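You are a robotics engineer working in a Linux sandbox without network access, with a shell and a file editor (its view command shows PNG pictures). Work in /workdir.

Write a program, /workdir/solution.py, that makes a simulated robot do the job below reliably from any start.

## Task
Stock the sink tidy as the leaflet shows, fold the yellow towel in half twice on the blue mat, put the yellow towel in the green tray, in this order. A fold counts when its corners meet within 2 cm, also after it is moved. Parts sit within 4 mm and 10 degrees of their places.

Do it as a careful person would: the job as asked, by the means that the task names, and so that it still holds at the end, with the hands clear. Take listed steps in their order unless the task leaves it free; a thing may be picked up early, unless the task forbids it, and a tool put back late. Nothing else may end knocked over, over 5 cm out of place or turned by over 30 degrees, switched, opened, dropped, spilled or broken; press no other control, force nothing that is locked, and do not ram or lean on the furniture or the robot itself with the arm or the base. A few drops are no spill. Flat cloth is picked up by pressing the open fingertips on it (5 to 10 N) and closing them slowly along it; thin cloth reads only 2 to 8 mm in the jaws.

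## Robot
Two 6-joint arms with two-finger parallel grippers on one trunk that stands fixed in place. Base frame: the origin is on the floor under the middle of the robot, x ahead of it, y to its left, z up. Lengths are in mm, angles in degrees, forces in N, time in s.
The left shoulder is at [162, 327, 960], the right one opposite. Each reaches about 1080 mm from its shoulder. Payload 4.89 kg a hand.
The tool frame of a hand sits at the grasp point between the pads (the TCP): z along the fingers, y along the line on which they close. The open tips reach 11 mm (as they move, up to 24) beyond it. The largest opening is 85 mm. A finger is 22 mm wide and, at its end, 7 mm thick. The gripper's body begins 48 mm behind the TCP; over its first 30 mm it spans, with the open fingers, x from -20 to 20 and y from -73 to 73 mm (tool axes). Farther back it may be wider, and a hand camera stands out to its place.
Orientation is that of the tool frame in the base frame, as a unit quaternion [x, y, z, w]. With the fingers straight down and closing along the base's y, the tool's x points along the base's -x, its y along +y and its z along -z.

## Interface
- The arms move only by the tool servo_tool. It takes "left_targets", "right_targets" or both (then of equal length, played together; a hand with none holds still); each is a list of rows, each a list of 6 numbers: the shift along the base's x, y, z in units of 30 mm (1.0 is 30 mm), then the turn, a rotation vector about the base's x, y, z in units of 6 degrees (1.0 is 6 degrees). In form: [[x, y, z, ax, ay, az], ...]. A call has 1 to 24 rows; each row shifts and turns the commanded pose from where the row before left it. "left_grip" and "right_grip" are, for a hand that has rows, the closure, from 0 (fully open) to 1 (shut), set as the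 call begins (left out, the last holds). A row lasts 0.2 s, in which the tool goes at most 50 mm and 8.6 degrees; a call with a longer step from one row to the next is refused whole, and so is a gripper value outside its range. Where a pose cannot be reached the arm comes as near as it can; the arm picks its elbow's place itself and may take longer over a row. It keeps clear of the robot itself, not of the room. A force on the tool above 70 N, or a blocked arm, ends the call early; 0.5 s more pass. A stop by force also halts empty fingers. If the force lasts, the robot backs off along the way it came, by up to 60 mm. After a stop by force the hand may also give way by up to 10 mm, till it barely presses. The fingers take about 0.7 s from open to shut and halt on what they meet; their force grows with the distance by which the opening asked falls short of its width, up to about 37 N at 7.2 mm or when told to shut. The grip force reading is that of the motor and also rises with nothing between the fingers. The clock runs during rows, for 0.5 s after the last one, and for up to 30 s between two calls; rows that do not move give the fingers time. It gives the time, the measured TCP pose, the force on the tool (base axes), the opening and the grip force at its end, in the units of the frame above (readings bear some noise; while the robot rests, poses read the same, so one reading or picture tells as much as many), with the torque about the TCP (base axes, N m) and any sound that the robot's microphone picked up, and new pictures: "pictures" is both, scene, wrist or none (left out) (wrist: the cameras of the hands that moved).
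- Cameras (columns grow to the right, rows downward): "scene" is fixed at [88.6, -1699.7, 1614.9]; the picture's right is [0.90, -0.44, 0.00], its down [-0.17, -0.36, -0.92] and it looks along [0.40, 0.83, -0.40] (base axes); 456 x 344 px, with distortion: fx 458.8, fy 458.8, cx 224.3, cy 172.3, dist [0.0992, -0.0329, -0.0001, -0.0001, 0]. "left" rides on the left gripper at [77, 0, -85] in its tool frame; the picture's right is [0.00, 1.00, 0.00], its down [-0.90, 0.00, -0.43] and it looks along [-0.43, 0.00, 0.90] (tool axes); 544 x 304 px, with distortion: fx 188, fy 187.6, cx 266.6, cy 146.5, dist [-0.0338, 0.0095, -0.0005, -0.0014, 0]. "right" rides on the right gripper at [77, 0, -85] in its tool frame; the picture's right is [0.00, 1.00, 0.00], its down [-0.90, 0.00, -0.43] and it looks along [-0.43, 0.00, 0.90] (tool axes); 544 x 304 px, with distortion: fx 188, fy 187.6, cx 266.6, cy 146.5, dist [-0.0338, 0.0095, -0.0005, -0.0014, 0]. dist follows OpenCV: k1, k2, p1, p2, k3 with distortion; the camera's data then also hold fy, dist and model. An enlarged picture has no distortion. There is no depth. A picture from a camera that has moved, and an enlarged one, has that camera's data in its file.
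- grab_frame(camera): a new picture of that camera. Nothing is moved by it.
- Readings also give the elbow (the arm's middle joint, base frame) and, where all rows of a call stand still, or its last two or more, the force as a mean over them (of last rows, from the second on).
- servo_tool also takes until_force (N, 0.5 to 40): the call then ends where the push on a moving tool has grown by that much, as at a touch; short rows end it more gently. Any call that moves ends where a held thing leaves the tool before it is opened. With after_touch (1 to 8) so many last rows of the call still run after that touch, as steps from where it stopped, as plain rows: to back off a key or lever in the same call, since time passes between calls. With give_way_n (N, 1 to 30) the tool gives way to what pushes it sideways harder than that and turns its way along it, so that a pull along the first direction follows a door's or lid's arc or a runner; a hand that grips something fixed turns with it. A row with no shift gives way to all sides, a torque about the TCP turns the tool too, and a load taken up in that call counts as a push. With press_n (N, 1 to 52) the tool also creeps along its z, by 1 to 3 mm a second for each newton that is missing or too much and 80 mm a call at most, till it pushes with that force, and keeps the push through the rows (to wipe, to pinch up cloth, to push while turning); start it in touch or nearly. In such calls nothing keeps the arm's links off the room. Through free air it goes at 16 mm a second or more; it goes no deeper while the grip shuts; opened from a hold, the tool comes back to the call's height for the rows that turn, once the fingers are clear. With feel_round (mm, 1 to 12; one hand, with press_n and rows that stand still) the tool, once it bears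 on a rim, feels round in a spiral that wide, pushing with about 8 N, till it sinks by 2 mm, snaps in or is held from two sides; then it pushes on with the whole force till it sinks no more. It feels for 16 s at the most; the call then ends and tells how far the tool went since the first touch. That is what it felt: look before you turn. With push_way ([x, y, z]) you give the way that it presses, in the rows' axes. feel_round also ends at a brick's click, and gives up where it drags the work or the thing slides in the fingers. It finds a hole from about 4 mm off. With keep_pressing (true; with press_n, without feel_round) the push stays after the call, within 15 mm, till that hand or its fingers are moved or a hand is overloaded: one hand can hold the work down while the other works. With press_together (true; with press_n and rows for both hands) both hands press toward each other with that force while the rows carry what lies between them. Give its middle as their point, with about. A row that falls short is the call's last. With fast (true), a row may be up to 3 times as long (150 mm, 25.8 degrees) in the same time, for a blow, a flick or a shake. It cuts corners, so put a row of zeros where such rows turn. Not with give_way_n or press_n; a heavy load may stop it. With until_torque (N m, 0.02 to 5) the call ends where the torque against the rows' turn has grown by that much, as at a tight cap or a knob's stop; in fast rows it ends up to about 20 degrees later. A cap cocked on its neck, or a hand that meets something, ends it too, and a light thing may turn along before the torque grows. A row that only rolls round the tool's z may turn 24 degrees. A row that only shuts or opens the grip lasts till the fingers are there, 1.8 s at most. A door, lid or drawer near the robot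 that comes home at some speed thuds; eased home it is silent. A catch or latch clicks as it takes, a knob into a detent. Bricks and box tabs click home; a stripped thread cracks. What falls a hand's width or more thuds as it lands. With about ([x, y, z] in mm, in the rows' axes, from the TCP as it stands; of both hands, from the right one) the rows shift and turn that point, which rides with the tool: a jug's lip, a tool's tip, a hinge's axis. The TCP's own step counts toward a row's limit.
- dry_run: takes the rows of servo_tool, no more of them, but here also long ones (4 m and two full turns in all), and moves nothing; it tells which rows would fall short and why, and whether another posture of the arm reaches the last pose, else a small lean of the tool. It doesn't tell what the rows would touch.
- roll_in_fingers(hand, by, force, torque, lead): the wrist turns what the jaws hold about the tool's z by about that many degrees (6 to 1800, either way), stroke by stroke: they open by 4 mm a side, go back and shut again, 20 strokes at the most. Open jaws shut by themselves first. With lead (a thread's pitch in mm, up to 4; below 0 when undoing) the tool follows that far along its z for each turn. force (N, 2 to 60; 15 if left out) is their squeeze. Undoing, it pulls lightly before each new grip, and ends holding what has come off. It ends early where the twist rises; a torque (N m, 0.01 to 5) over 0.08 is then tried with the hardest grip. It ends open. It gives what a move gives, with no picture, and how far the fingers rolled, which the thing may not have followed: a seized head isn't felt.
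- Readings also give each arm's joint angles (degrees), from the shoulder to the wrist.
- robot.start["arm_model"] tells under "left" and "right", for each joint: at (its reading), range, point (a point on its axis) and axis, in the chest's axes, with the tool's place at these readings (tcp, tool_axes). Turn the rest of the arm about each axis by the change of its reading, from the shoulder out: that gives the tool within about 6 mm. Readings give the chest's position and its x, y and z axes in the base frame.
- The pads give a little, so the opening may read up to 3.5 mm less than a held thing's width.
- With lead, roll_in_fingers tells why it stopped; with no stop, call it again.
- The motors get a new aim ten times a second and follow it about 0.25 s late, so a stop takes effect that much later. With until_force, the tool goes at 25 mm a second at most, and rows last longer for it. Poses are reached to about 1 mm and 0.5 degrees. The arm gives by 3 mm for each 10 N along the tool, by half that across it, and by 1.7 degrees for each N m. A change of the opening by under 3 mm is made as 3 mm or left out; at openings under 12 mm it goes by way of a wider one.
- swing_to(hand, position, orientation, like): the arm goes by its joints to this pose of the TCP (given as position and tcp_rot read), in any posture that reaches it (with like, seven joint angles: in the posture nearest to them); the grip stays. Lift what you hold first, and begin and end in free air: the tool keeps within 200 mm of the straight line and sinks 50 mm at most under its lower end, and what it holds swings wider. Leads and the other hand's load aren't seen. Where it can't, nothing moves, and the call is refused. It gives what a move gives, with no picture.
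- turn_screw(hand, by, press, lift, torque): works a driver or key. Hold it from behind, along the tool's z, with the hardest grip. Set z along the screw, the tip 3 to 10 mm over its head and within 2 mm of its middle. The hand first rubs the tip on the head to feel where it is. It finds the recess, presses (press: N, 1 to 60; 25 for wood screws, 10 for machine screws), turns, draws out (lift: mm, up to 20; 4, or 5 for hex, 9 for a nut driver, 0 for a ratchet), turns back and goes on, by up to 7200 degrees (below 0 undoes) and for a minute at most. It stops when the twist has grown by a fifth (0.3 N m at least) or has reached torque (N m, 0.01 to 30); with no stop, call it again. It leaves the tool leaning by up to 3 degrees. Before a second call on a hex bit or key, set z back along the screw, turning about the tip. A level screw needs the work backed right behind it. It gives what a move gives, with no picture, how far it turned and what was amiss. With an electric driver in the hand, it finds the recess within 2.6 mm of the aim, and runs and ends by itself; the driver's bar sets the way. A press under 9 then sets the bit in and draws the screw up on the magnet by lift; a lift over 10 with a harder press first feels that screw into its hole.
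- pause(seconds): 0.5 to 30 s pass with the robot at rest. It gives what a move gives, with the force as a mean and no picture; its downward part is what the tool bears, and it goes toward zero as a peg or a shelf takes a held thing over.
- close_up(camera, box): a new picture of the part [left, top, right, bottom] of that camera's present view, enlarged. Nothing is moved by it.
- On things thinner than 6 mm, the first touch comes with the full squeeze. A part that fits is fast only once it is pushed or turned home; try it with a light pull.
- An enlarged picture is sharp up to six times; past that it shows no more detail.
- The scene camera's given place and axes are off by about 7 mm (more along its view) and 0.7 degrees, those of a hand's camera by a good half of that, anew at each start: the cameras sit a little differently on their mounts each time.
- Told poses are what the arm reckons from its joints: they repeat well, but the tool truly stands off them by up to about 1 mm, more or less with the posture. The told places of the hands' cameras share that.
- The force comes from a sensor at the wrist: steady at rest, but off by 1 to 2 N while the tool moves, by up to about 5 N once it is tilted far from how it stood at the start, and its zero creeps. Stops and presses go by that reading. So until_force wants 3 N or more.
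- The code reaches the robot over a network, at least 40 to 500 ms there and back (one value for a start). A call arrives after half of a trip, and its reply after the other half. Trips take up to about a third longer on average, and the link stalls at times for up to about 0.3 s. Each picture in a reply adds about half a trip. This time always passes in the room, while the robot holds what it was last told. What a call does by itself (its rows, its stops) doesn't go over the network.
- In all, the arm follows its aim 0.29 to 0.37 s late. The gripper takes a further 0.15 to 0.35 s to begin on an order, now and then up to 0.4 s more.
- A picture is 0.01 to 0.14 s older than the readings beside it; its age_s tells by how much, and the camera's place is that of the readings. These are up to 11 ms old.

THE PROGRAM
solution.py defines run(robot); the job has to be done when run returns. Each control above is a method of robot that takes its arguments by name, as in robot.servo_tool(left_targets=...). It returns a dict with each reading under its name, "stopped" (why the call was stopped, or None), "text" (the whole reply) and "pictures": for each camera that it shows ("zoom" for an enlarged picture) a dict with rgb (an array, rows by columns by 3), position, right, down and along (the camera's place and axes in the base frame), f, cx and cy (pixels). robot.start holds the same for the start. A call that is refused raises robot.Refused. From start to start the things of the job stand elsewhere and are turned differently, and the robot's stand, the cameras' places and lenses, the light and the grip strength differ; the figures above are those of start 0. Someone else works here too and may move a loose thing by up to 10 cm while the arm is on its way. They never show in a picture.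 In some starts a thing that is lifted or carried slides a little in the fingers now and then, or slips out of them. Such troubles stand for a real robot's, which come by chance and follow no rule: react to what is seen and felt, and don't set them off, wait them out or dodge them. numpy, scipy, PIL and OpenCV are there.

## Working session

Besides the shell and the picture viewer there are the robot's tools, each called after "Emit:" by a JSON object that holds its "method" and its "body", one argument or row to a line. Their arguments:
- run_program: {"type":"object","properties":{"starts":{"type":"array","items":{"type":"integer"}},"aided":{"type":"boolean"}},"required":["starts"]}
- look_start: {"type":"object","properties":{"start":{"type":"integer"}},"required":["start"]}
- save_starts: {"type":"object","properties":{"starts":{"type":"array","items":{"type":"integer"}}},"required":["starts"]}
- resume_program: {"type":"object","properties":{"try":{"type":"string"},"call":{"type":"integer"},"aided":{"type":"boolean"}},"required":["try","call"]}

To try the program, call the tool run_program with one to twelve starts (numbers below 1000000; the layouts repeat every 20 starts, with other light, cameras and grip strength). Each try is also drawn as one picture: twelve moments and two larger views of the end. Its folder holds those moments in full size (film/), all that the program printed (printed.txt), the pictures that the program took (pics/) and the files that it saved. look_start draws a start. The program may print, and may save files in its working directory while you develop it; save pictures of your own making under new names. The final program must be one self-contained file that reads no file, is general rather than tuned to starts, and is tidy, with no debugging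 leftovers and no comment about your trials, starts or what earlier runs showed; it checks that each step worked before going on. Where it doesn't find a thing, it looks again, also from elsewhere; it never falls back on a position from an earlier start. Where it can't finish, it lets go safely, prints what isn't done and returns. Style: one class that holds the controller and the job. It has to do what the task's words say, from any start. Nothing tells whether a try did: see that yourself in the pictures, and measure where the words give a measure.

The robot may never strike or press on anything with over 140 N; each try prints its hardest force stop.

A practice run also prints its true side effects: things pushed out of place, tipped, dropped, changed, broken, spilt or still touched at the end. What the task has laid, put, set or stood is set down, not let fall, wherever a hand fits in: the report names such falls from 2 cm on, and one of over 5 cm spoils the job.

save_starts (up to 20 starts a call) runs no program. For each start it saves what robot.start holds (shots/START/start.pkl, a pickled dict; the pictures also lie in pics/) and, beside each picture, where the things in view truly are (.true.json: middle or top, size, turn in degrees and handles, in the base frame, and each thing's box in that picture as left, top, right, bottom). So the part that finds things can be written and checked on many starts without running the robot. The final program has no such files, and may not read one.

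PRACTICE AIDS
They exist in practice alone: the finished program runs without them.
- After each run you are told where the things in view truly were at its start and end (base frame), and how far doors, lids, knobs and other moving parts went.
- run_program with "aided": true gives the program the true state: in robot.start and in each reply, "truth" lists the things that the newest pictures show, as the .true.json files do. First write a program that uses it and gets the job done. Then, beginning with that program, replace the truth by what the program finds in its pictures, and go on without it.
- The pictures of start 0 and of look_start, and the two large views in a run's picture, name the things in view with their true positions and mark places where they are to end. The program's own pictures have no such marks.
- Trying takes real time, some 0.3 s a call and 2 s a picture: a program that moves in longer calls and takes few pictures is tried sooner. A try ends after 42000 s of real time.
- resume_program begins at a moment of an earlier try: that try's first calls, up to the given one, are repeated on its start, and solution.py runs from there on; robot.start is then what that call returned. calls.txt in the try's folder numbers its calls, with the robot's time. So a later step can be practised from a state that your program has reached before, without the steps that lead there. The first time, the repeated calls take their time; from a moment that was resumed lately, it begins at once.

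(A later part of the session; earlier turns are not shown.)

```bash
cd /workdir; cat src/tidy.py; cat dev5.py dev6.py dev7.py; cat solution.py
```

```text
from sight import *


class Tidy:
    def socket(self, name):
        return np.r_[self.tidy[:2] + PARTS[name][5] * self.heading(self.tidy[2]), self.tidy[2]]

    def note_part(self, name, place, foot=FOOT):
        ratio, profile = PARTS[name][1:3]
        wide = 2 * max(r for _, r in profile)
        self.parts[name] = place
        self.blocks[name] = (place[:2], place[2], (wide * (ratio or 0.9), wide * (1 if ratio else 0.9)), foot + profile[-1][0])

    def note_tidy(self, place):
        self.tidy = place
        self.blocks["tidy"] = (place[:2], place[2], (282, 64), FOOT + 22)
        self.blocks["tall socket"] = (self.socket("bottle")[:2], place[2], (50, 50), FOOT + 37)

    def overview(self, hand, stocked):
        """Finds the tidy and the parts that are not yet in it."""
        middle, angle = self.blocks["brown tray"][:2]
        yaw = min((angle + 180 * k for k in range(-2, 3)), key=lambda a: abs(a - self.bearing(self.back)))
        for shift, height in ((0, 280), (-50, 350), (50, 350)):
            self.view(hand, middle + shift * self.heading(yaw), height, yaw)
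            self.calibrate(hand)
            picture = self.look(hand, self.ring(FOOT, 230) + [*middle, 0])
            tidy = self.find_tidy(picture, np.r_[middle, yaw])
            if tidy is None:
                continue
            self.note_tidy(tidy)
            places = {name: self.find_part(picture, name, np.r_[middle, tidy[2]], 250) for name in PARTS if name not in stocked}
            for name, place in places.items():
                if place is not None:
                    self.note_part(name, place)
            if all(place is not None for place in places.values()):
                return
        raise Trouble("the tidy or one of its parts was not found")

    def grip_pose(self, name, place, turn, pitch, foot=FOOT):
        yaw = place[2] + turn
        q = self.pose(place, foot + PARTS[name][3] + 10 + 5 * np.sin(np.radians(pitch)), yaw, pitch * self.heading(yaw))
        q[:3] += 10 * self.rotation(q).apply(UP)
        return q

    def plan_grip(self, name, hands):
        """The hand, its turn against the part and its pitch that best reach both the part and its socket."""
        ratio, width = PARTS[name][1], PARTS[name][4]
        self.blocks.pop(name, None)
        place, socket = self.parts[name], self.socket(name)
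        place[2] = socket[2] + ((place[2] - socket[2] + 90) % 180 - 90 if ratio else 0)
        plans = []
        for hand in hands:
            for turn in range(-360, 361, 180 if ratio else 30):
                for pitch in range(0, 37, 6):
                    poses = np.array([self.grip_pose(name, spot, turn, pitch, FOOT + rise)
                                      for spot, rises in ((place, (0, 75)), (socket, (7, 75))) for rise in rises])
                    free, slack = self.room(hand, poses, width + 14)
                    cost = pitch + 3 * max(0, 15 - slack.min()) + 3 * max(0, 6 - free.min()) + abs(poses[0, 3] - self.where(hand)[3]) / 12
                    plans.append((cost + 12 * (turn % 180 > 0), hand, turn, pitch))
        self.note_part(name, place)
        return min(plans)

    def see_socket(self, name, picture):
        """Sights the tidy anew, from close above a socket."""
        socket = self.socket(name)
        points, ways = self.tidy_outline()
        points = points - [PARTS[name][5], 0, 0]
        seen = self.sample(picture["clear"], self.project(picture, self.placed(points, socket)))[0] > 0.5
        place, contrast = self.snap(picture, (points[seen], ways[seen]), self.placed, socket, (4, 4, 0.4))
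        if contrast < 0.17 or np.linalg.norm((place - socket)[:2]) > 6.5:
            raise Trouble("the tidy is no longer where it was")
        self.note_tidy(np.r_[place[:2] - PARTS[name][5] * self.heading(place[2]), place[2]])

    def close_look(self, hand, place):
        return self.look(hand, np.vstack([self.ring(z, 65) + [*place[:2], 0] for z in (FOOT, FOOT + 60)]))

    def take(self, name, hand):
        """Grips a part. Returns the turn and the pitch of the hand."""
        _, _, profile, height, width, _, _ = PARTS[name]
        opening = width + 18
        for _ in range(4):
            _, _, turn, pitch = self.plan_grip(name, [hand])
            aim = self.parts[name]
            self.travel(hand, self.grip_pose(name, aim, turn, pitch, FOOT + profile[-1][0] - height + 14), opening)
            place = self.find_part(self.close_look(hand, aim), name, aim, 12)
            if place is None:
                raise Trouble(f"the {name} is no longer where it was")
            self.note_part(name, place)
            if np.linalg.norm((place - aim)[:2]) < 6:
                break
        else:
            raise Trouble(f"the {name} could not be sighted")
        del self.blocks[name]
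        goal = self.grip_pose(name, place, turn, pitch)
        self.move({hand: [np.r_[goal[:2], self.where(hand)[2] - 8, goal[3:]]]})
        self.must(self.move({hand: [goal]}, step=5, until_force=8))
        self.jaws([hand], width - (11 if name == "block" else 7), rows=7)
        if self.state[hand + "_finger_gap"] > width + 3 or self.state[hand + "_grasp_force"] < 3:
            raise Trouble(f"the {name} was not gripped")
        return turn, pitch

    def carry(self, name, hand, turn, pitch, start, end):
        """Carries a gripped part low over the other things, from one place to above another."""
        footprint = self.lines(self.ring(0, max(r for _, r in PARTS[name][2]), PARTS[name][1]), pitch=8)[0]
        under = self.placed(footprint, np.linspace(start, end, 20))
        high = FOOT + PARTS[name][6] + 9
        while self.distance(under + high * UP).min() < 7:
            high += 4
        self.must(self.move({hand: [self.grip_pose(name, spot, turn, pitch, high) for spot in (start, end)]}, step=25, rest=1))

    def lower(self, hand, goal):
        """Lowers a gripped part till it stands. Returns how far above its goal that is."""
        if not self.move({hand: [goal + [0, 0, 22, 0, 0, 0]]}, step=8, until_force=5):
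            self.move({hand: [goal - [0, 0, 2, 0, 0, 0]]}, step=3, until_force=4)
        return self.where(hand)[2] - goal[2]

    def insert(self, name, hand, goal):
        """Lowers a part into its socket, and feels for the way in where it lands on the rim."""
        rim = PARTS[name][6] - 12
        self.move({hand: [np.r_[goal[:2], self.where(hand)[2], goal[3:]]]})
        if self.lower(hand, goal) > rim:
            self.servo(**{hand + "_targets": STILL * 3}, press_n=8, feel_round=5, push_way=[0, 0, -1])
            if self.where(hand)[2] - goal[2] > rim:
                raise Trouble(f"the {name} does not go into its socket")

    def leave(self, name, hand):
        _, _, profile, height, width, _, _ = PARTS[name]
        self.jaws([hand], width + 10)
        self.move({hand: [self.where(hand) + [0, 0, profile[-1][0] - height + 16, 0, 0, 0]]}, step=25, rest=1)

    def put(self, name, hand, turn, pitch):
        """Sets the gripped part into its socket, or back where it stood if that fails."""
        held = self.state[hand + "_finger_gap"]
        self.carry(name, hand, turn, pitch, self.parts[name], self.socket(name))
        if self.state[hand + "_finger_gap"] < held - 3 or self.state[hand + "_grasp_force"] < 2:
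            raise Trouble(f"the {name} slipped out of the fingers")
        try:
            picture = self.close_look(hand, self.socket(name))
            foot = FOOT + self.where(hand)[2] - self.grip_pose(name, self.tidy, turn, pitch)[2]
            body = np.vstack([self.ring(foot + z, r + 2, PARTS[name][1]) for z, r in PARTS[name][2]])
            self.hide(picture, self.placed(body, self.socket(name))[0])
            self.see_socket(name, picture)
            self.insert(name, hand, self.grip_pose(name, self.socket(name), turn, pitch, SEAT))
        except Trouble:
            self.carry(name, hand, turn, pitch, self.socket(name), self.parts[name])
            self.lower(hand, self.grip_pose(name, self.parts[name], turn, pitch, TABLE))
            raise
        finally:
            self.leave(name, hand)

    def seated(self, name, hand):
        picture = self.close_look(hand, self.socket(name))
        place = self.find_part(picture, name, self.socket(name), 12, SEAT)
        return place is not None and np.linalg.norm((place - self.socket(name))[:2]) < 9

    def stock_tidy(self):
        middle = self.blocks["brown tray"][0]
        hand = "left" if self.back[0] > 0.5 or self.back[1] < 0 else "right"
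        self.park(OTHER[hand])
        self.overview(hand, [])
        stocked = []
        for name in PARTS:
            for attempt in range(4):
                try:
                    if attempt:
                        self.overview(hand, stocked)
                    self.put(name, hand, *self.take(name, hand))
                    if self.seated(name, hand):
                        break
                except Trouble as trouble:
                    print(trouble)
                    self.jaws([hand], PARTS[name][4] + 18)
            else:
                raise Trouble(f"the {name} is not in the tidy")
            self.note_part(name, self.socket(name), SEAT)
            stocked.append(name)
        self.park(hand)
"""logging harness: uses truth only for printing"""
import sys; sys.path[:0]=['/workdir','/workdir/src']
from tidy import *
import pickle,traceback
I=lambda a: np.round(a).astype(int).tolist()
R1=lambda a: np.round(a,1).tolist()
NM=dict(zip(PARTS,('small dish soap bottle','wooden palm brush','black sink stopper','blue scouring block','pink soap bar')))
class Spy:
    def __init__(s,robot,job): s.r=robot; s.job=job; s.start=robot.start; s.Refused=robot.Refused
    def __getattr__(s,k):
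        def f(**a):
            r=getattr(s.r,k)(**a); s.job.calls+=1
            for t in r.get('truth') or []: s.job.T[t['name']]=t
            if r.get('truth') is not None and r.get('pictures'): s.job.truth=r['truth']
            if k=='servo_tool' and (r['stopped'] or 'feel_round' in a or 'sound' in r['text'] or 'reach' in r['text']):
                s.job.say('   !',r['t'],(r['stopped'] or '')[:70],[l[:200] for l in r['text'].split('\n') if not l.startswith(('left_','right_','t:','chest','left joints','right joints','stopped'))][:4])
            return r
        return f
class Log:
    def setup(s,robot):
        s.calls=0; s.T={}; s.k=0; s.truth=None; s.log=open('log.txt','w'); s.robot=Spy(robot,s); s.state=dict(robot.start); s.blocks={}; s.parts={}; s.mounts={h:(np.zeros(4),-1) for h in HANDS}; s.gains={h:np.ones(3,np.float32) for h in HANDS}
    def say(s,*a): print(*a,file=s.log,flush=True)
    def look(s,hand,points=None,raw=False):
        p=super().look(hand,points,raw); s.k+=1; who=sys._getframe(1).f_code.co_name
        f=sys._getframe(1)
        while who in('close_look','look_down','find_outline','find_tip','sight_ends','find_end','lies_at','<dictcomp>'): f=f.f_back; who=f.f_code.co_name
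        name=f'{s.k:03d}_{who}{hand[0]}'; p['name']=name
        pickle.dump({'pic':p,'state':{k:v for k,v in s.state.items() if k not in('pictures','arm_model')},'truth':s.truth,'me':{k:v for k,v in vars(s).items() if k in('back','aside','origin','blocks','tidy','parts','lane','gains','mounts')}},open(name+'.pkl','wb'))
        s.say(' pic',name,'call',s.calls); return p
    def move(s,ways,step=46,gap=None,**k):
        P=s.spread(ways,step); n=len(next(iter(P.values()))); g=gap if gap is not None else 30
        w=[(h[0],I([x.min() for x in s.room(h,P[h],g)])) for h in P]; ap=s.apart(*[P[h] if h in P else np.repeat(s.where(h)[None],n,0) for h in HANDS],g).min()
        r=super().move(ways,step,gap,**k); e=R1([np.linalg.norm((s.where(h)-ways[h][-1])[:3]) for h in ways])
        s.say('  mv',sys._getframe(1).f_code.co_name,s.state['t'],{h[0]:I(ways[h][-1]) for h in ways},w,'ap',round(ap),'err',e,'gap',[s.state[h+'_finger_gap'] for h in HANDS],(r or '')[:40])
        return r
    def err(s,name,place,add=0):
        t=s.T.get(name)
        if t is None or place is None: return place if place is None else I(place)
        d=place[:2]-t['centre'][:2]; a=s.heading(s.T['white sink tidy']['yaw']+90) if 'white sink tidy' in s.T else np.array([1,0])
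        return R1([d@a,d@[-a[1],a[0]],(place[2]-t['yaw']-90+90)%180-90])
    def find_part(s,picture,name,near,reach,foot=FOOT):
        r=super().find_part(picture,name,near,reach,foot); s.say('   part',name,s.err(NM[name],r),'score',round(float(s.sc),2),round(float(s.ct),2)); return r
    def find_tidy(s,*a):
        r=super().find_tidy(*a); s.say('   tidy',s.err('white sink tidy',r),'score',round(float(s.sc),2),round(float(s.ct),2)); return r
    def see_socket(s,name,picture):
        try: super().see_socket(name,picture)
        finally:
            t=s.T.get('white sink tidy'); a=s.heading(t['yaw']+90); d=s.socket(name)[:2]-t['centre'][:2]
            s.say('   socket',name,R1([d@a-PARTS[name][5],d@[-a[1],a[0]],(s.tidy[2]-t['yaw'])%180-90]),round(float(s.ct),2))
    def search(s,*a):
        r=super().search(*a); s.sc=r[1]; return r
    def survey(s):
        super().survey(); s.say('survey back',np.round(s.back,3),'origin',I(s.origin),{k:(I(v[0]),round(v[1]),I(v[2])) for k,v in s.blocks.items() if isinstance(k,str)},'')
    def take(s,name,hand):
        r=super().take(name,hand); s.say('TOOK',name,r,s.state[hand+'_finger_gap'],s.state[hand+'_grasp_force']); return r
    def jaws(s,hands,gap,rows=1):
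        super().jaws(hands,gap,rows); s.say('  jaws',gap,[(s.state[h+'_finger_gap'],s.state[h+'_grasp_force']) for h in hands])
    def bias(s):
        s.nb=getattr(s,'nb',0)+1; b=3*s.heading(s.nb*100); s.say('BIAS',R1(b)); return np.r_[b,0,0,0,0]
    def seated(s,name,hand):
        r=super().seated(name,hand); t=s.T.get(NM[name]); w=s.T.get('white sink tidy')
        if t and w:
            a=s.heading(w['yaw']+90); d=np.array(t['centre'][:2])-w['centre'][:2]; s.say('SEATED',name,r,R1([d@a-PARTS[name][5],d@[-a[1],a[0]]]),t['foot_top_z'],t['tilt'],'t',s.state['t'])
        return r
    def snap(s,*a):
        r=super().snap(*a); s.ct=r[1]; return r
    def calibrate(s,hand):
        super().calibrate(hand); s.say('   mount',hand,R1(s.mounts[hand][0]),round(float(s.mounts[hand][1]),2),round(float(s.ct),2))
"""cloth logging harness: uses truth only for printing"""
from dev5 import *
from cloth import *
from devlib import index
class CLog(Log):
    C=None
    def wf(s,p):
        p=np.atleast_2d(p); d=p[:,:2]-s.spot(0); return np.c_[d@s.back,d@s.aside,p[:,2:3]-741]
    def corners(s):
        t=[t for t in s.truth or [] if t['name']=='yellow towel']
        if t: s.C=np.array(t[0]['own_corners']); s.op=t[0]['lies_open']; return s.C
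    def peek(s,tag,p=None,half=230):
        if p is None: im=s.robot.grab_frame(camera='scene')['pictures']['scene']
        else:
            S=s.robot.start['pictures'].get('scene') or s.robot.grab_frame(camera='scene')['pictures']['scene']; u=s.project(S,np.array(p,float)); r=half*S['f']/np.linalg.norm(np.array(p)-S['position'])
            b=np.clip([u[0]-r,u[1]-r,u[0]+r,u[1]+r],0,[455,343,455,343]); im=s.robot.close_up(camera='scene',box=[int(x) for x in b])['pictures']['zoom']
        s.k+=1; cv2.imwrite(f'{s.k:03d}_{tag}.png',im['rgb'][:,:,::-1]); c=s.corners()
        if c is not None: s.say('PEEK',tag,I(s.wf(c)),s.op)
        return c
    def intool(s,h,c):
        q=s.where(h); return I(s.rotation(q).inv().apply(c-q[:3]))
    def find_corners(s,p,m,half):
        r=super().find_corners(p,m,half); c=s.corners(); o=[]
        for sc,pl in r[:3]:
            if c is None: o.append((round(float(sc),2),)); continue
            d=np.linalg.norm(c[:,:2]-pl[:2],axis=1); i=d.argmin(); o.append((round(float(sc),2),f'c{i}',round(d[i]),int(c[i,2]-741),I(pl[2:]-s.bearing(s.back))))
        s.say('CORN',sys._getframe(1).f_code.co_name,o,'c2',c is not None and I(s.wf(c[2])[0])); return r
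    def servo(s,**o):
        r=super().servo(**o)
        if 'press_n' in o:
            L=sys._getframe(2).f_locals
            s.say('   press',r['t'],[R1([s.where(h)[2]-TABLE,s.where(h)[4:]@L['grips'][h][1],r[h+'_finger_gap'],r[h+'_ft_force'][2],L['imbalance'](h)]) for h in L['grips']] if 'imbalance' in L else '')
        return r
    def pinch(s,grips,stages):
        r=super().pinch(grips,stages); s.say('PINCH',stages,{h[0]:(I(s.wf(s.where(h))[0]),I(s.where(h)[3:]),s.state[h+'_finger_gap']) for h in grips},'t',s.state['t'],'call',s.calls); return r
    def held(s,c,hands): return [(h[0],int(i),s.intool(h,c[i])) for h in hands for i in range(4) if np.linalg.norm(c[i]-s.where(h)[:3])<45]
    def glide(s,poses,way,path,**k):
        super().glide(poses,way,path,**k); who=sys._getframe(1).f_code.co_name
        if who=='fold_once' and k.get('rest')==3 or who=='lay':
            c=s.peek(who+('_hang' if path[-1][1]>100 else '_down'),[*s.spot(50),780] if len(poses)>1 else s.where(next(iter(poses)))[:3]-[0,0,60],300 if len(poses)>1 else 200); s.say('HELD',c is not None and s.held(c,poses),'t',s.state['t'],'call',s.calls)
    def find_end(s,hand,near,way,side,reach):
        r=super().find_end(hand,near,way,side,reach); c=s.corners(); f=sys._getframe(1)
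        while f.f_code.co_name in('sight_ends','<dictcomp>'): f=f.f_back
        p=near if r is None else r[0]
        s.say('END',f.f_code.co_name,hand[0],r is not None and (I(s.wf(p)[0]),round(r[1])),c is not None and [(i,I(s.wf(c[i])[0]-[*s.wf(p)[0],0])) for i in range(4) if np.linalg.norm(c[i,:2]-p)<60 and c[i,2]<775]); return r

    def find_tip(s,hand,near,way,reach=40,chord=22):
        r=super().find_tip(hand,near,way,reach,chord); c=s.corners(); who=sys._getframe(1).f_code.co_name; who=sys._getframe(2).f_code.co_name if who=='sight_ends' else who
        p=near if r is None else r[0]
        s.say('TIP',who,hand[0],r is not None and (I(s.wf(p)[0]),round(s.near_turn(r[1]-s.bearing(s.back),0)),round(r[2])),c is not None and [(i,I(s.wf(c[i])[0]-[*s.wf(p)[0],0])) for i in range(4) if np.linalg.norm(c[i,:2]-p)<60 and c[i,2]<785]); return r

    def stretch(s,hand,shift):
        f0=[s.state[h+'_ft_force'] for h in HANDS]; r=super().stretch(hand,shift); f1=[s.state[h+'_ft_force'] for h in HANDS]; c=s.peek('taut',(s.where('left')+s.where('right'))[:3]/2-[0,0,190])
        s.say('TAUT',round(r),R1((np.array(f1)-f0)[:,:2]@s.unit(shift)),c is not None and [(int(i),s.intool(h,c[i])) for h in HANDS for i in [np.linalg.norm(c-s.where(h)[:3],axis=1).argmin()]]); return r

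    def find_outline(s,hand,middle,reach,z=TABLE+2):
        o=super().find_outline(hand,middle,reach,z); c=s.corners(); who=sys._getframe(1).f_code.co_name
        if c is not None and who not in('find_tip','find_end'):
            D=lambda i,j: round(np.linalg.norm(c[i]-c[j]))
            s.say('SHEET',who,I(s.wf(c)),s.op,'d12,d03',D(1,2),D(0,3),'spread',max(D(i,j) for i in range(4) for j in range(4)),'t',s.state['t'],'call',s.calls)
        return o
    def lies_at(s,hand,spot):
        r=super().lies_at(hand,spot); c=s.corners(); s.say('LIES',r,{h[0]:s.state[h+'_finger_gap'] for h in HANDS},c is not None and I(s.wf(c)),'t',s.state['t'],'call',s.calls); return r
    def find_tray(s,hand):
        b=s.blocks['green tray']; super().find_tray(hand); a=s.blocks['green tray']; t=s.T.get('linen tray')
        s.say('TRAY',[(I(x[0]-t['top'][:2]),round((x[1]-t['yaw'])%180-90,1),I(x[2])) for x in (b,a)] if t else (b,a))
    def find_lane(s):
        super().find_lane(); s.say('LANE',I(s.spot(140)))
"""helpers for resumed cloth experiments"""
from dev6 import *
import glob,re,ast
class Res(CLog):
    def restore(s,robot,run,k=-1):
        s.setup(robot); D=pickle.load(open(sorted(glob.glob(f'/workdir/runs/{run}/[0-9]*.pkl'))[k],'rb')); vars(s).update(D['me'])
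        for h,m in re.findall(r'mount (\w+) (\[.*?\])',open(f'/workdir/runs/{run}/log.txt').read()): s.mounts[h]=(np.array(ast.literal_eval(m)),0.5)
        if not hasattr(s,'lane'): s.lane=(np.array(ast.literal_eval(re.findall(r'LANE (.*)',open(f'/workdir/runs/{run}/log.txt').read())[0]))-s.origin)@s.aside
        s.wait(0.5); s.robot.start=dict(s.state,pictures={h:robot.grab_frame(camera=h)['pictures'][h] for h in HANDS})
    def zoom(s,tag,p,half=120,cam='scene'):
        if cam=='scene':
            if not hasattr(s,'scene'): s.scene=s.robot.grab_frame(camera='scene')['pictures']['scene']
            u=s.project(s.scene,np.array(p,float)); r=half*s.scene['f']/np.linalg.norm(np.array(p)-s.scene['position'])
            z=s.robot.close_up(camera='scene',box=[int(u[0]-r),int(u[1]-r*.75),int(u[0]+r),int(u[1]+r*.75)])['pictures']['zoom']
        else: z=Sight.look(s,cam,s.ring(p[2],half)+[*p[:2],0])
        s.k+=1; cv2.imwrite(f'{s.k:03d}_{tag}.png',z['rgb'][:,:,::-1]); c=s.corners()
        if c is not None: s.say('ZOOM',tag,I(s.wf(c)),s.op,'t',s.state['t'],'call',s.calls); print(tag,I(s.wf(c)),s.state['t'],s.calls)
        return c
    def wait(s,t): s.state.update(s.robot.pause(seconds=t))
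import sys; sys.path.insert(0,'/workdir')
from dev7 import *
class Job(Res,Motion,Sight,Tidy,Cloth):
    def shot(s,tag,h):
        rot,tcp=s.tool(h); z=Sight.look(s,h,rot.apply([(45,70,50),(45,-70,50),(0,60,-15),(0,-60,-15)])+tcp)
        s.k+=1; cv2.imwrite(f'{s.k:03d}_{tag}.png',z['rgb'][::-1,::-1,::-1]); print(tag,I(s.wf(s.corners())),s.state[h+'_finger_gap'],I(s.wf(s.where(h))))
    def move(s,ways,**k):
        r=super().move(ways,**k)
        if sys._getframe(1).f_code.co_name=='scoop': s.shot('scoop',next(iter(ways)))
        return r
def run(robot):
    j=Job(); j.restore(robot,'046_start256',-8); k=index()
    try:
        j.look_over('right',j.spot(120),260); j.find_brink(j.look_down('right',j.spot(0),200)); print(j.spot(0),j.back)
        if k==0: j.shove({'left':j.spot(210,95),'right':j.spot(210,-85)},-54*j.back,50)
        else: j.shove({'right':j.spot(210,115)},-50*j.back+16*j.aside,0)
        j.zoom('pushed',[*j.spot(60,0),745],230); j.look_over('right',j.spot(60),240); j.zoom('top',[*j.spot(70),741],200,'right')
        c=j.corners(); corner=(c[0,:2]+c[3,:2])/2; inward=j.heading(j.bearing(-j.aside)+25)
        p=corner-22*j.aside; p+=j.back*(BRINK-15-j.depth(p)); j.park('right')
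        print(j.scoop('left',p,inward,j.near_turn(j.bearing(inward)+90,0,180))); j.shot('shut','left')
        j.move({'left':[j.where('left')+[*(-20*j.aside),35,0,0,0]]},step=20); j.shot('up','left')
    except Exception as e:
        j.say('FAIL',traceback.format_exc()[-900:]); print('FAIL',repr(e)[:90]); j.peek('fail')
```

```bash
cd /workdir; cat tmp/fake3.py; cat tmp/cs.sh tmp/ed.py; ls runs | tail -30
```

```text
# kinematic check of the cloth pipeline
import sys; sys.path[:0]=['/workdir','/workdir/src']
from cloth import *
import pickle
LAY=pickle.load(open('/workdir/tmp/layouts.pkl','rb'))
I=lambda a: np.round(a).astype(int).tolist()
class F(Motion,Sight,Cloth):
    def __init__(s,n,var=0):
        L=s.L=LAY[n]; s.var=var; short=n in(3,6,18); t=L['white sink tidy']; c=np.array(t['centre'][:2]); side=-s.heading(t['yaw']); g=L['linen tray']
        s.C=np.array(L['yellow towel']['own_corners'])
        s.back=np.array([0,1.]) if short else np.array([1.,0]); s.aside=np.array([-s.back[1],s.back[0]]); s.origin=np.array([715,-230.]) if short else np.array([620,L['yellow towel']['centre'][1]+13])
        s.blocks={'brown tray':(c+side*50,t['yaw'],(190,330),752),'tidy':(c,t['yaw'],(64,282),790),'brush':(c+s.heading(t['yaw']+90)*46,t['yaw'],(47,47),812),'bottle':(c+s.heading(t['yaw']+90)*110,t['yaw'],(46,46),880),'green tray':(np.array(g['top'][:2]),g['yaw']+90,(272,207),768)}
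        for k,(d,h) in enumerate(((425,60),(450,120),(480,190),(510,270))): s.blocks[k]=(s.origin+s.back*(d+150),s.bearing(s.back),(300,1200),TABLE+h)
        s.Q={h:s.pose((430,470*SIDE[h]),1090) for h in HANDS}; s.state={h+k:v for h in HANDS for k,v in (('_finger_gap',2),('_grasp_force',30),('_ft_force',[0,0,0]),('_wrist_torque',[0,0,0]))}; s.bad=[]; s.t=0; s.nc=0; s.no=0; s.all=[]
    def where(s,h): return s.Q[h].copy()
    def servo(s,**k):
        s.t+=0.8+0.2*max(len(v) for v in k.values() if isinstance(v,list))
        for h in HANDS:
            if h+'_targets' in k:
                r=np.sum(k[h+'_targets'],0); s.Q[h]=s.Q[h]+[*(r[:3]*30+TIP*np.radians(6)*np.array([-r[4],r[3],0])),0,-r[4]*6,r[3]*6]
                s.state[h+'_ft_force']=[0,0,10*('press_n' in k)]
        return {'stopped':None}
    def move(s,ways,step=46,gap=None,rest=0,until_force=None):
        if until_force: ways={h:[s.Q[h]+(w[0]-s.Q[h])*.55] for h,w in ways.items()}
        P=s.spread(ways,step); n=len(next(iter(P.values()))); g=gap if gap is not None else 30; s.t+=0.2*(n+rest)+0.6
        w=[(h[0],I([x.min() for x in s.room(h,P[h],g)])) for h in P]; ap=s.apart(*[P[h] if h in P else np.repeat(s.where(h)[None],n,0) for h in HANDS],g).min()
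        f=sys._getframe(1); who=[]
        while f.f_code.co_name!='fold_towel': who.append(f.f_code.co_name); f=f.f_back
        why=[]
        for h in P:
            B,R,_=s.arm(h,P[h],g); keep=s.blocks
            for k in keep:
                s.blocks={k:keep[k]}; d=(s.distance(B[:,:-10])-R[:-10]).min(0)
                if d.min()<3: why.append((h[0],k,int(d.argmin())))
            s.blocks=keep
        rec=('/'.join(who[::-1][-3:]),{h[0]:I(ways[h][-1]) for h in ways},[x[1] for x in w],round(ap),why); s.all.append(rec)
        if min(min(x[1]) for x in w)<3 or ap<5: s.bad.append(rec)
        for h in ways: s.Q[h]=np.array(ways[h][-1]); s.state[h+'_ft_force']=[0,0,0]
    def look(s,*a,**k): return None
    def calibrate(s,h): pass
    variant=dict(side=int(__import__('os').environ.get('S',1)),margin=18,hem=30,double=65,stack=74,turn=int(__import__('os').environ.get('T',-45)))
    def lies_at(s,*a): return False
    def look_down(s,*a): return None
    def find_corners(s,p,m,half):
        b=s.bearing(s.back); return [(1.7,np.r_[s.C[1,:2],b+161,b+249])]
    def tips_of(s,*a): return [(s.C[0,:2],s.bearing(s.back)+4,60)] if s.var==0 else []
    def find_outline(s,hand,m,reach,z=0):
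        s.no+=1; lo,hi,r,l=[(0,1,0,1),(0,215+25*s.back[0],-145,145),(25,221,-145,145),*[(25,221,-145,2) if s.variant['side']>0 else (25,221,-2,145)]*2,(0,1,0,1)][s.no-1]
        return np.array([s.spot(a,b) for a in (lo,hi) for b in (r,l)])
    def find_end(s,hand,near,*a): return near,0

    def find_tip(s,hand,near,way,reach=40,chord=22):
        if chord==30: return s.tips_of()[0]
        d,a,f=[(110,-80,60),(160,-90,95),(70,-50,20),(150,-55,130)][s.var]
        return (s.spot(d,a),s.bearing(s.back)+f,90) if reach in(82,25) else (near,0,90)
    def find_tray(s,hand): s.look_over(hand,s.blocks['green tray'][0],280)
if __name__=='__main__':
  for a in sys.argv[1:]:
    n,var=map(int,(a+':0').split(':')[:2]); d=F(n,var); d.fold_towel()
    strip=np.array([[*d.spot(x,y),0] for x in range(0,301,25) for y in (-145,145)])
    if d.bad or len(sys.argv)<4: print(a,'lane',I(d.spot(140)),'free',round(d.distance(strip).min()),'t',round(d.t),d.plan_carry()[:2])
    for b in (d.all if a.endswith(':v') else d.bad): print('    ',*b)
#!/bin/bash
# cs.sh RUN pattern
for d in /workdir/runs/$1_start*; do echo "== ${d##*start}"; grep -E "^($2)" $d/log.txt | sed 's/, /,/g' | cut -c1-${3:-200}; done
import re
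class Ed:
    def __init__(e,f): e.f=f; e.s=open(f).read()
    def rep(e,a,b,n=1):
        assert e.s.count(a)==n,(e.s.count(a),a); e.s=e.s.replace(a,b); return e
    def method(e,name,new):
        m=re.search(r'    def '+name+r'\(.*?(?=\n    (?:def |@static)|\Z)',e.s,re.S); e.s=e.s[:m.start()]+new.strip('\n')+'\n'+e.s[m.end():]; return e
    def save(e): open(e.f,'w').write(e.s)
045_start225
045_start227
045_start231
045_start234
045_start235
045_start237
045_start238
046_start240
046_start241
046_start242
046_start244
046_start245
046_start247
046_start248
046_start249
046_start250
046_start252
046_start254
046_start256
047_start256
048_start256
049_start256
050_start256
051_start256
052_start256
053_start256
054_start256
055_start256
056_start256
057_start256
```

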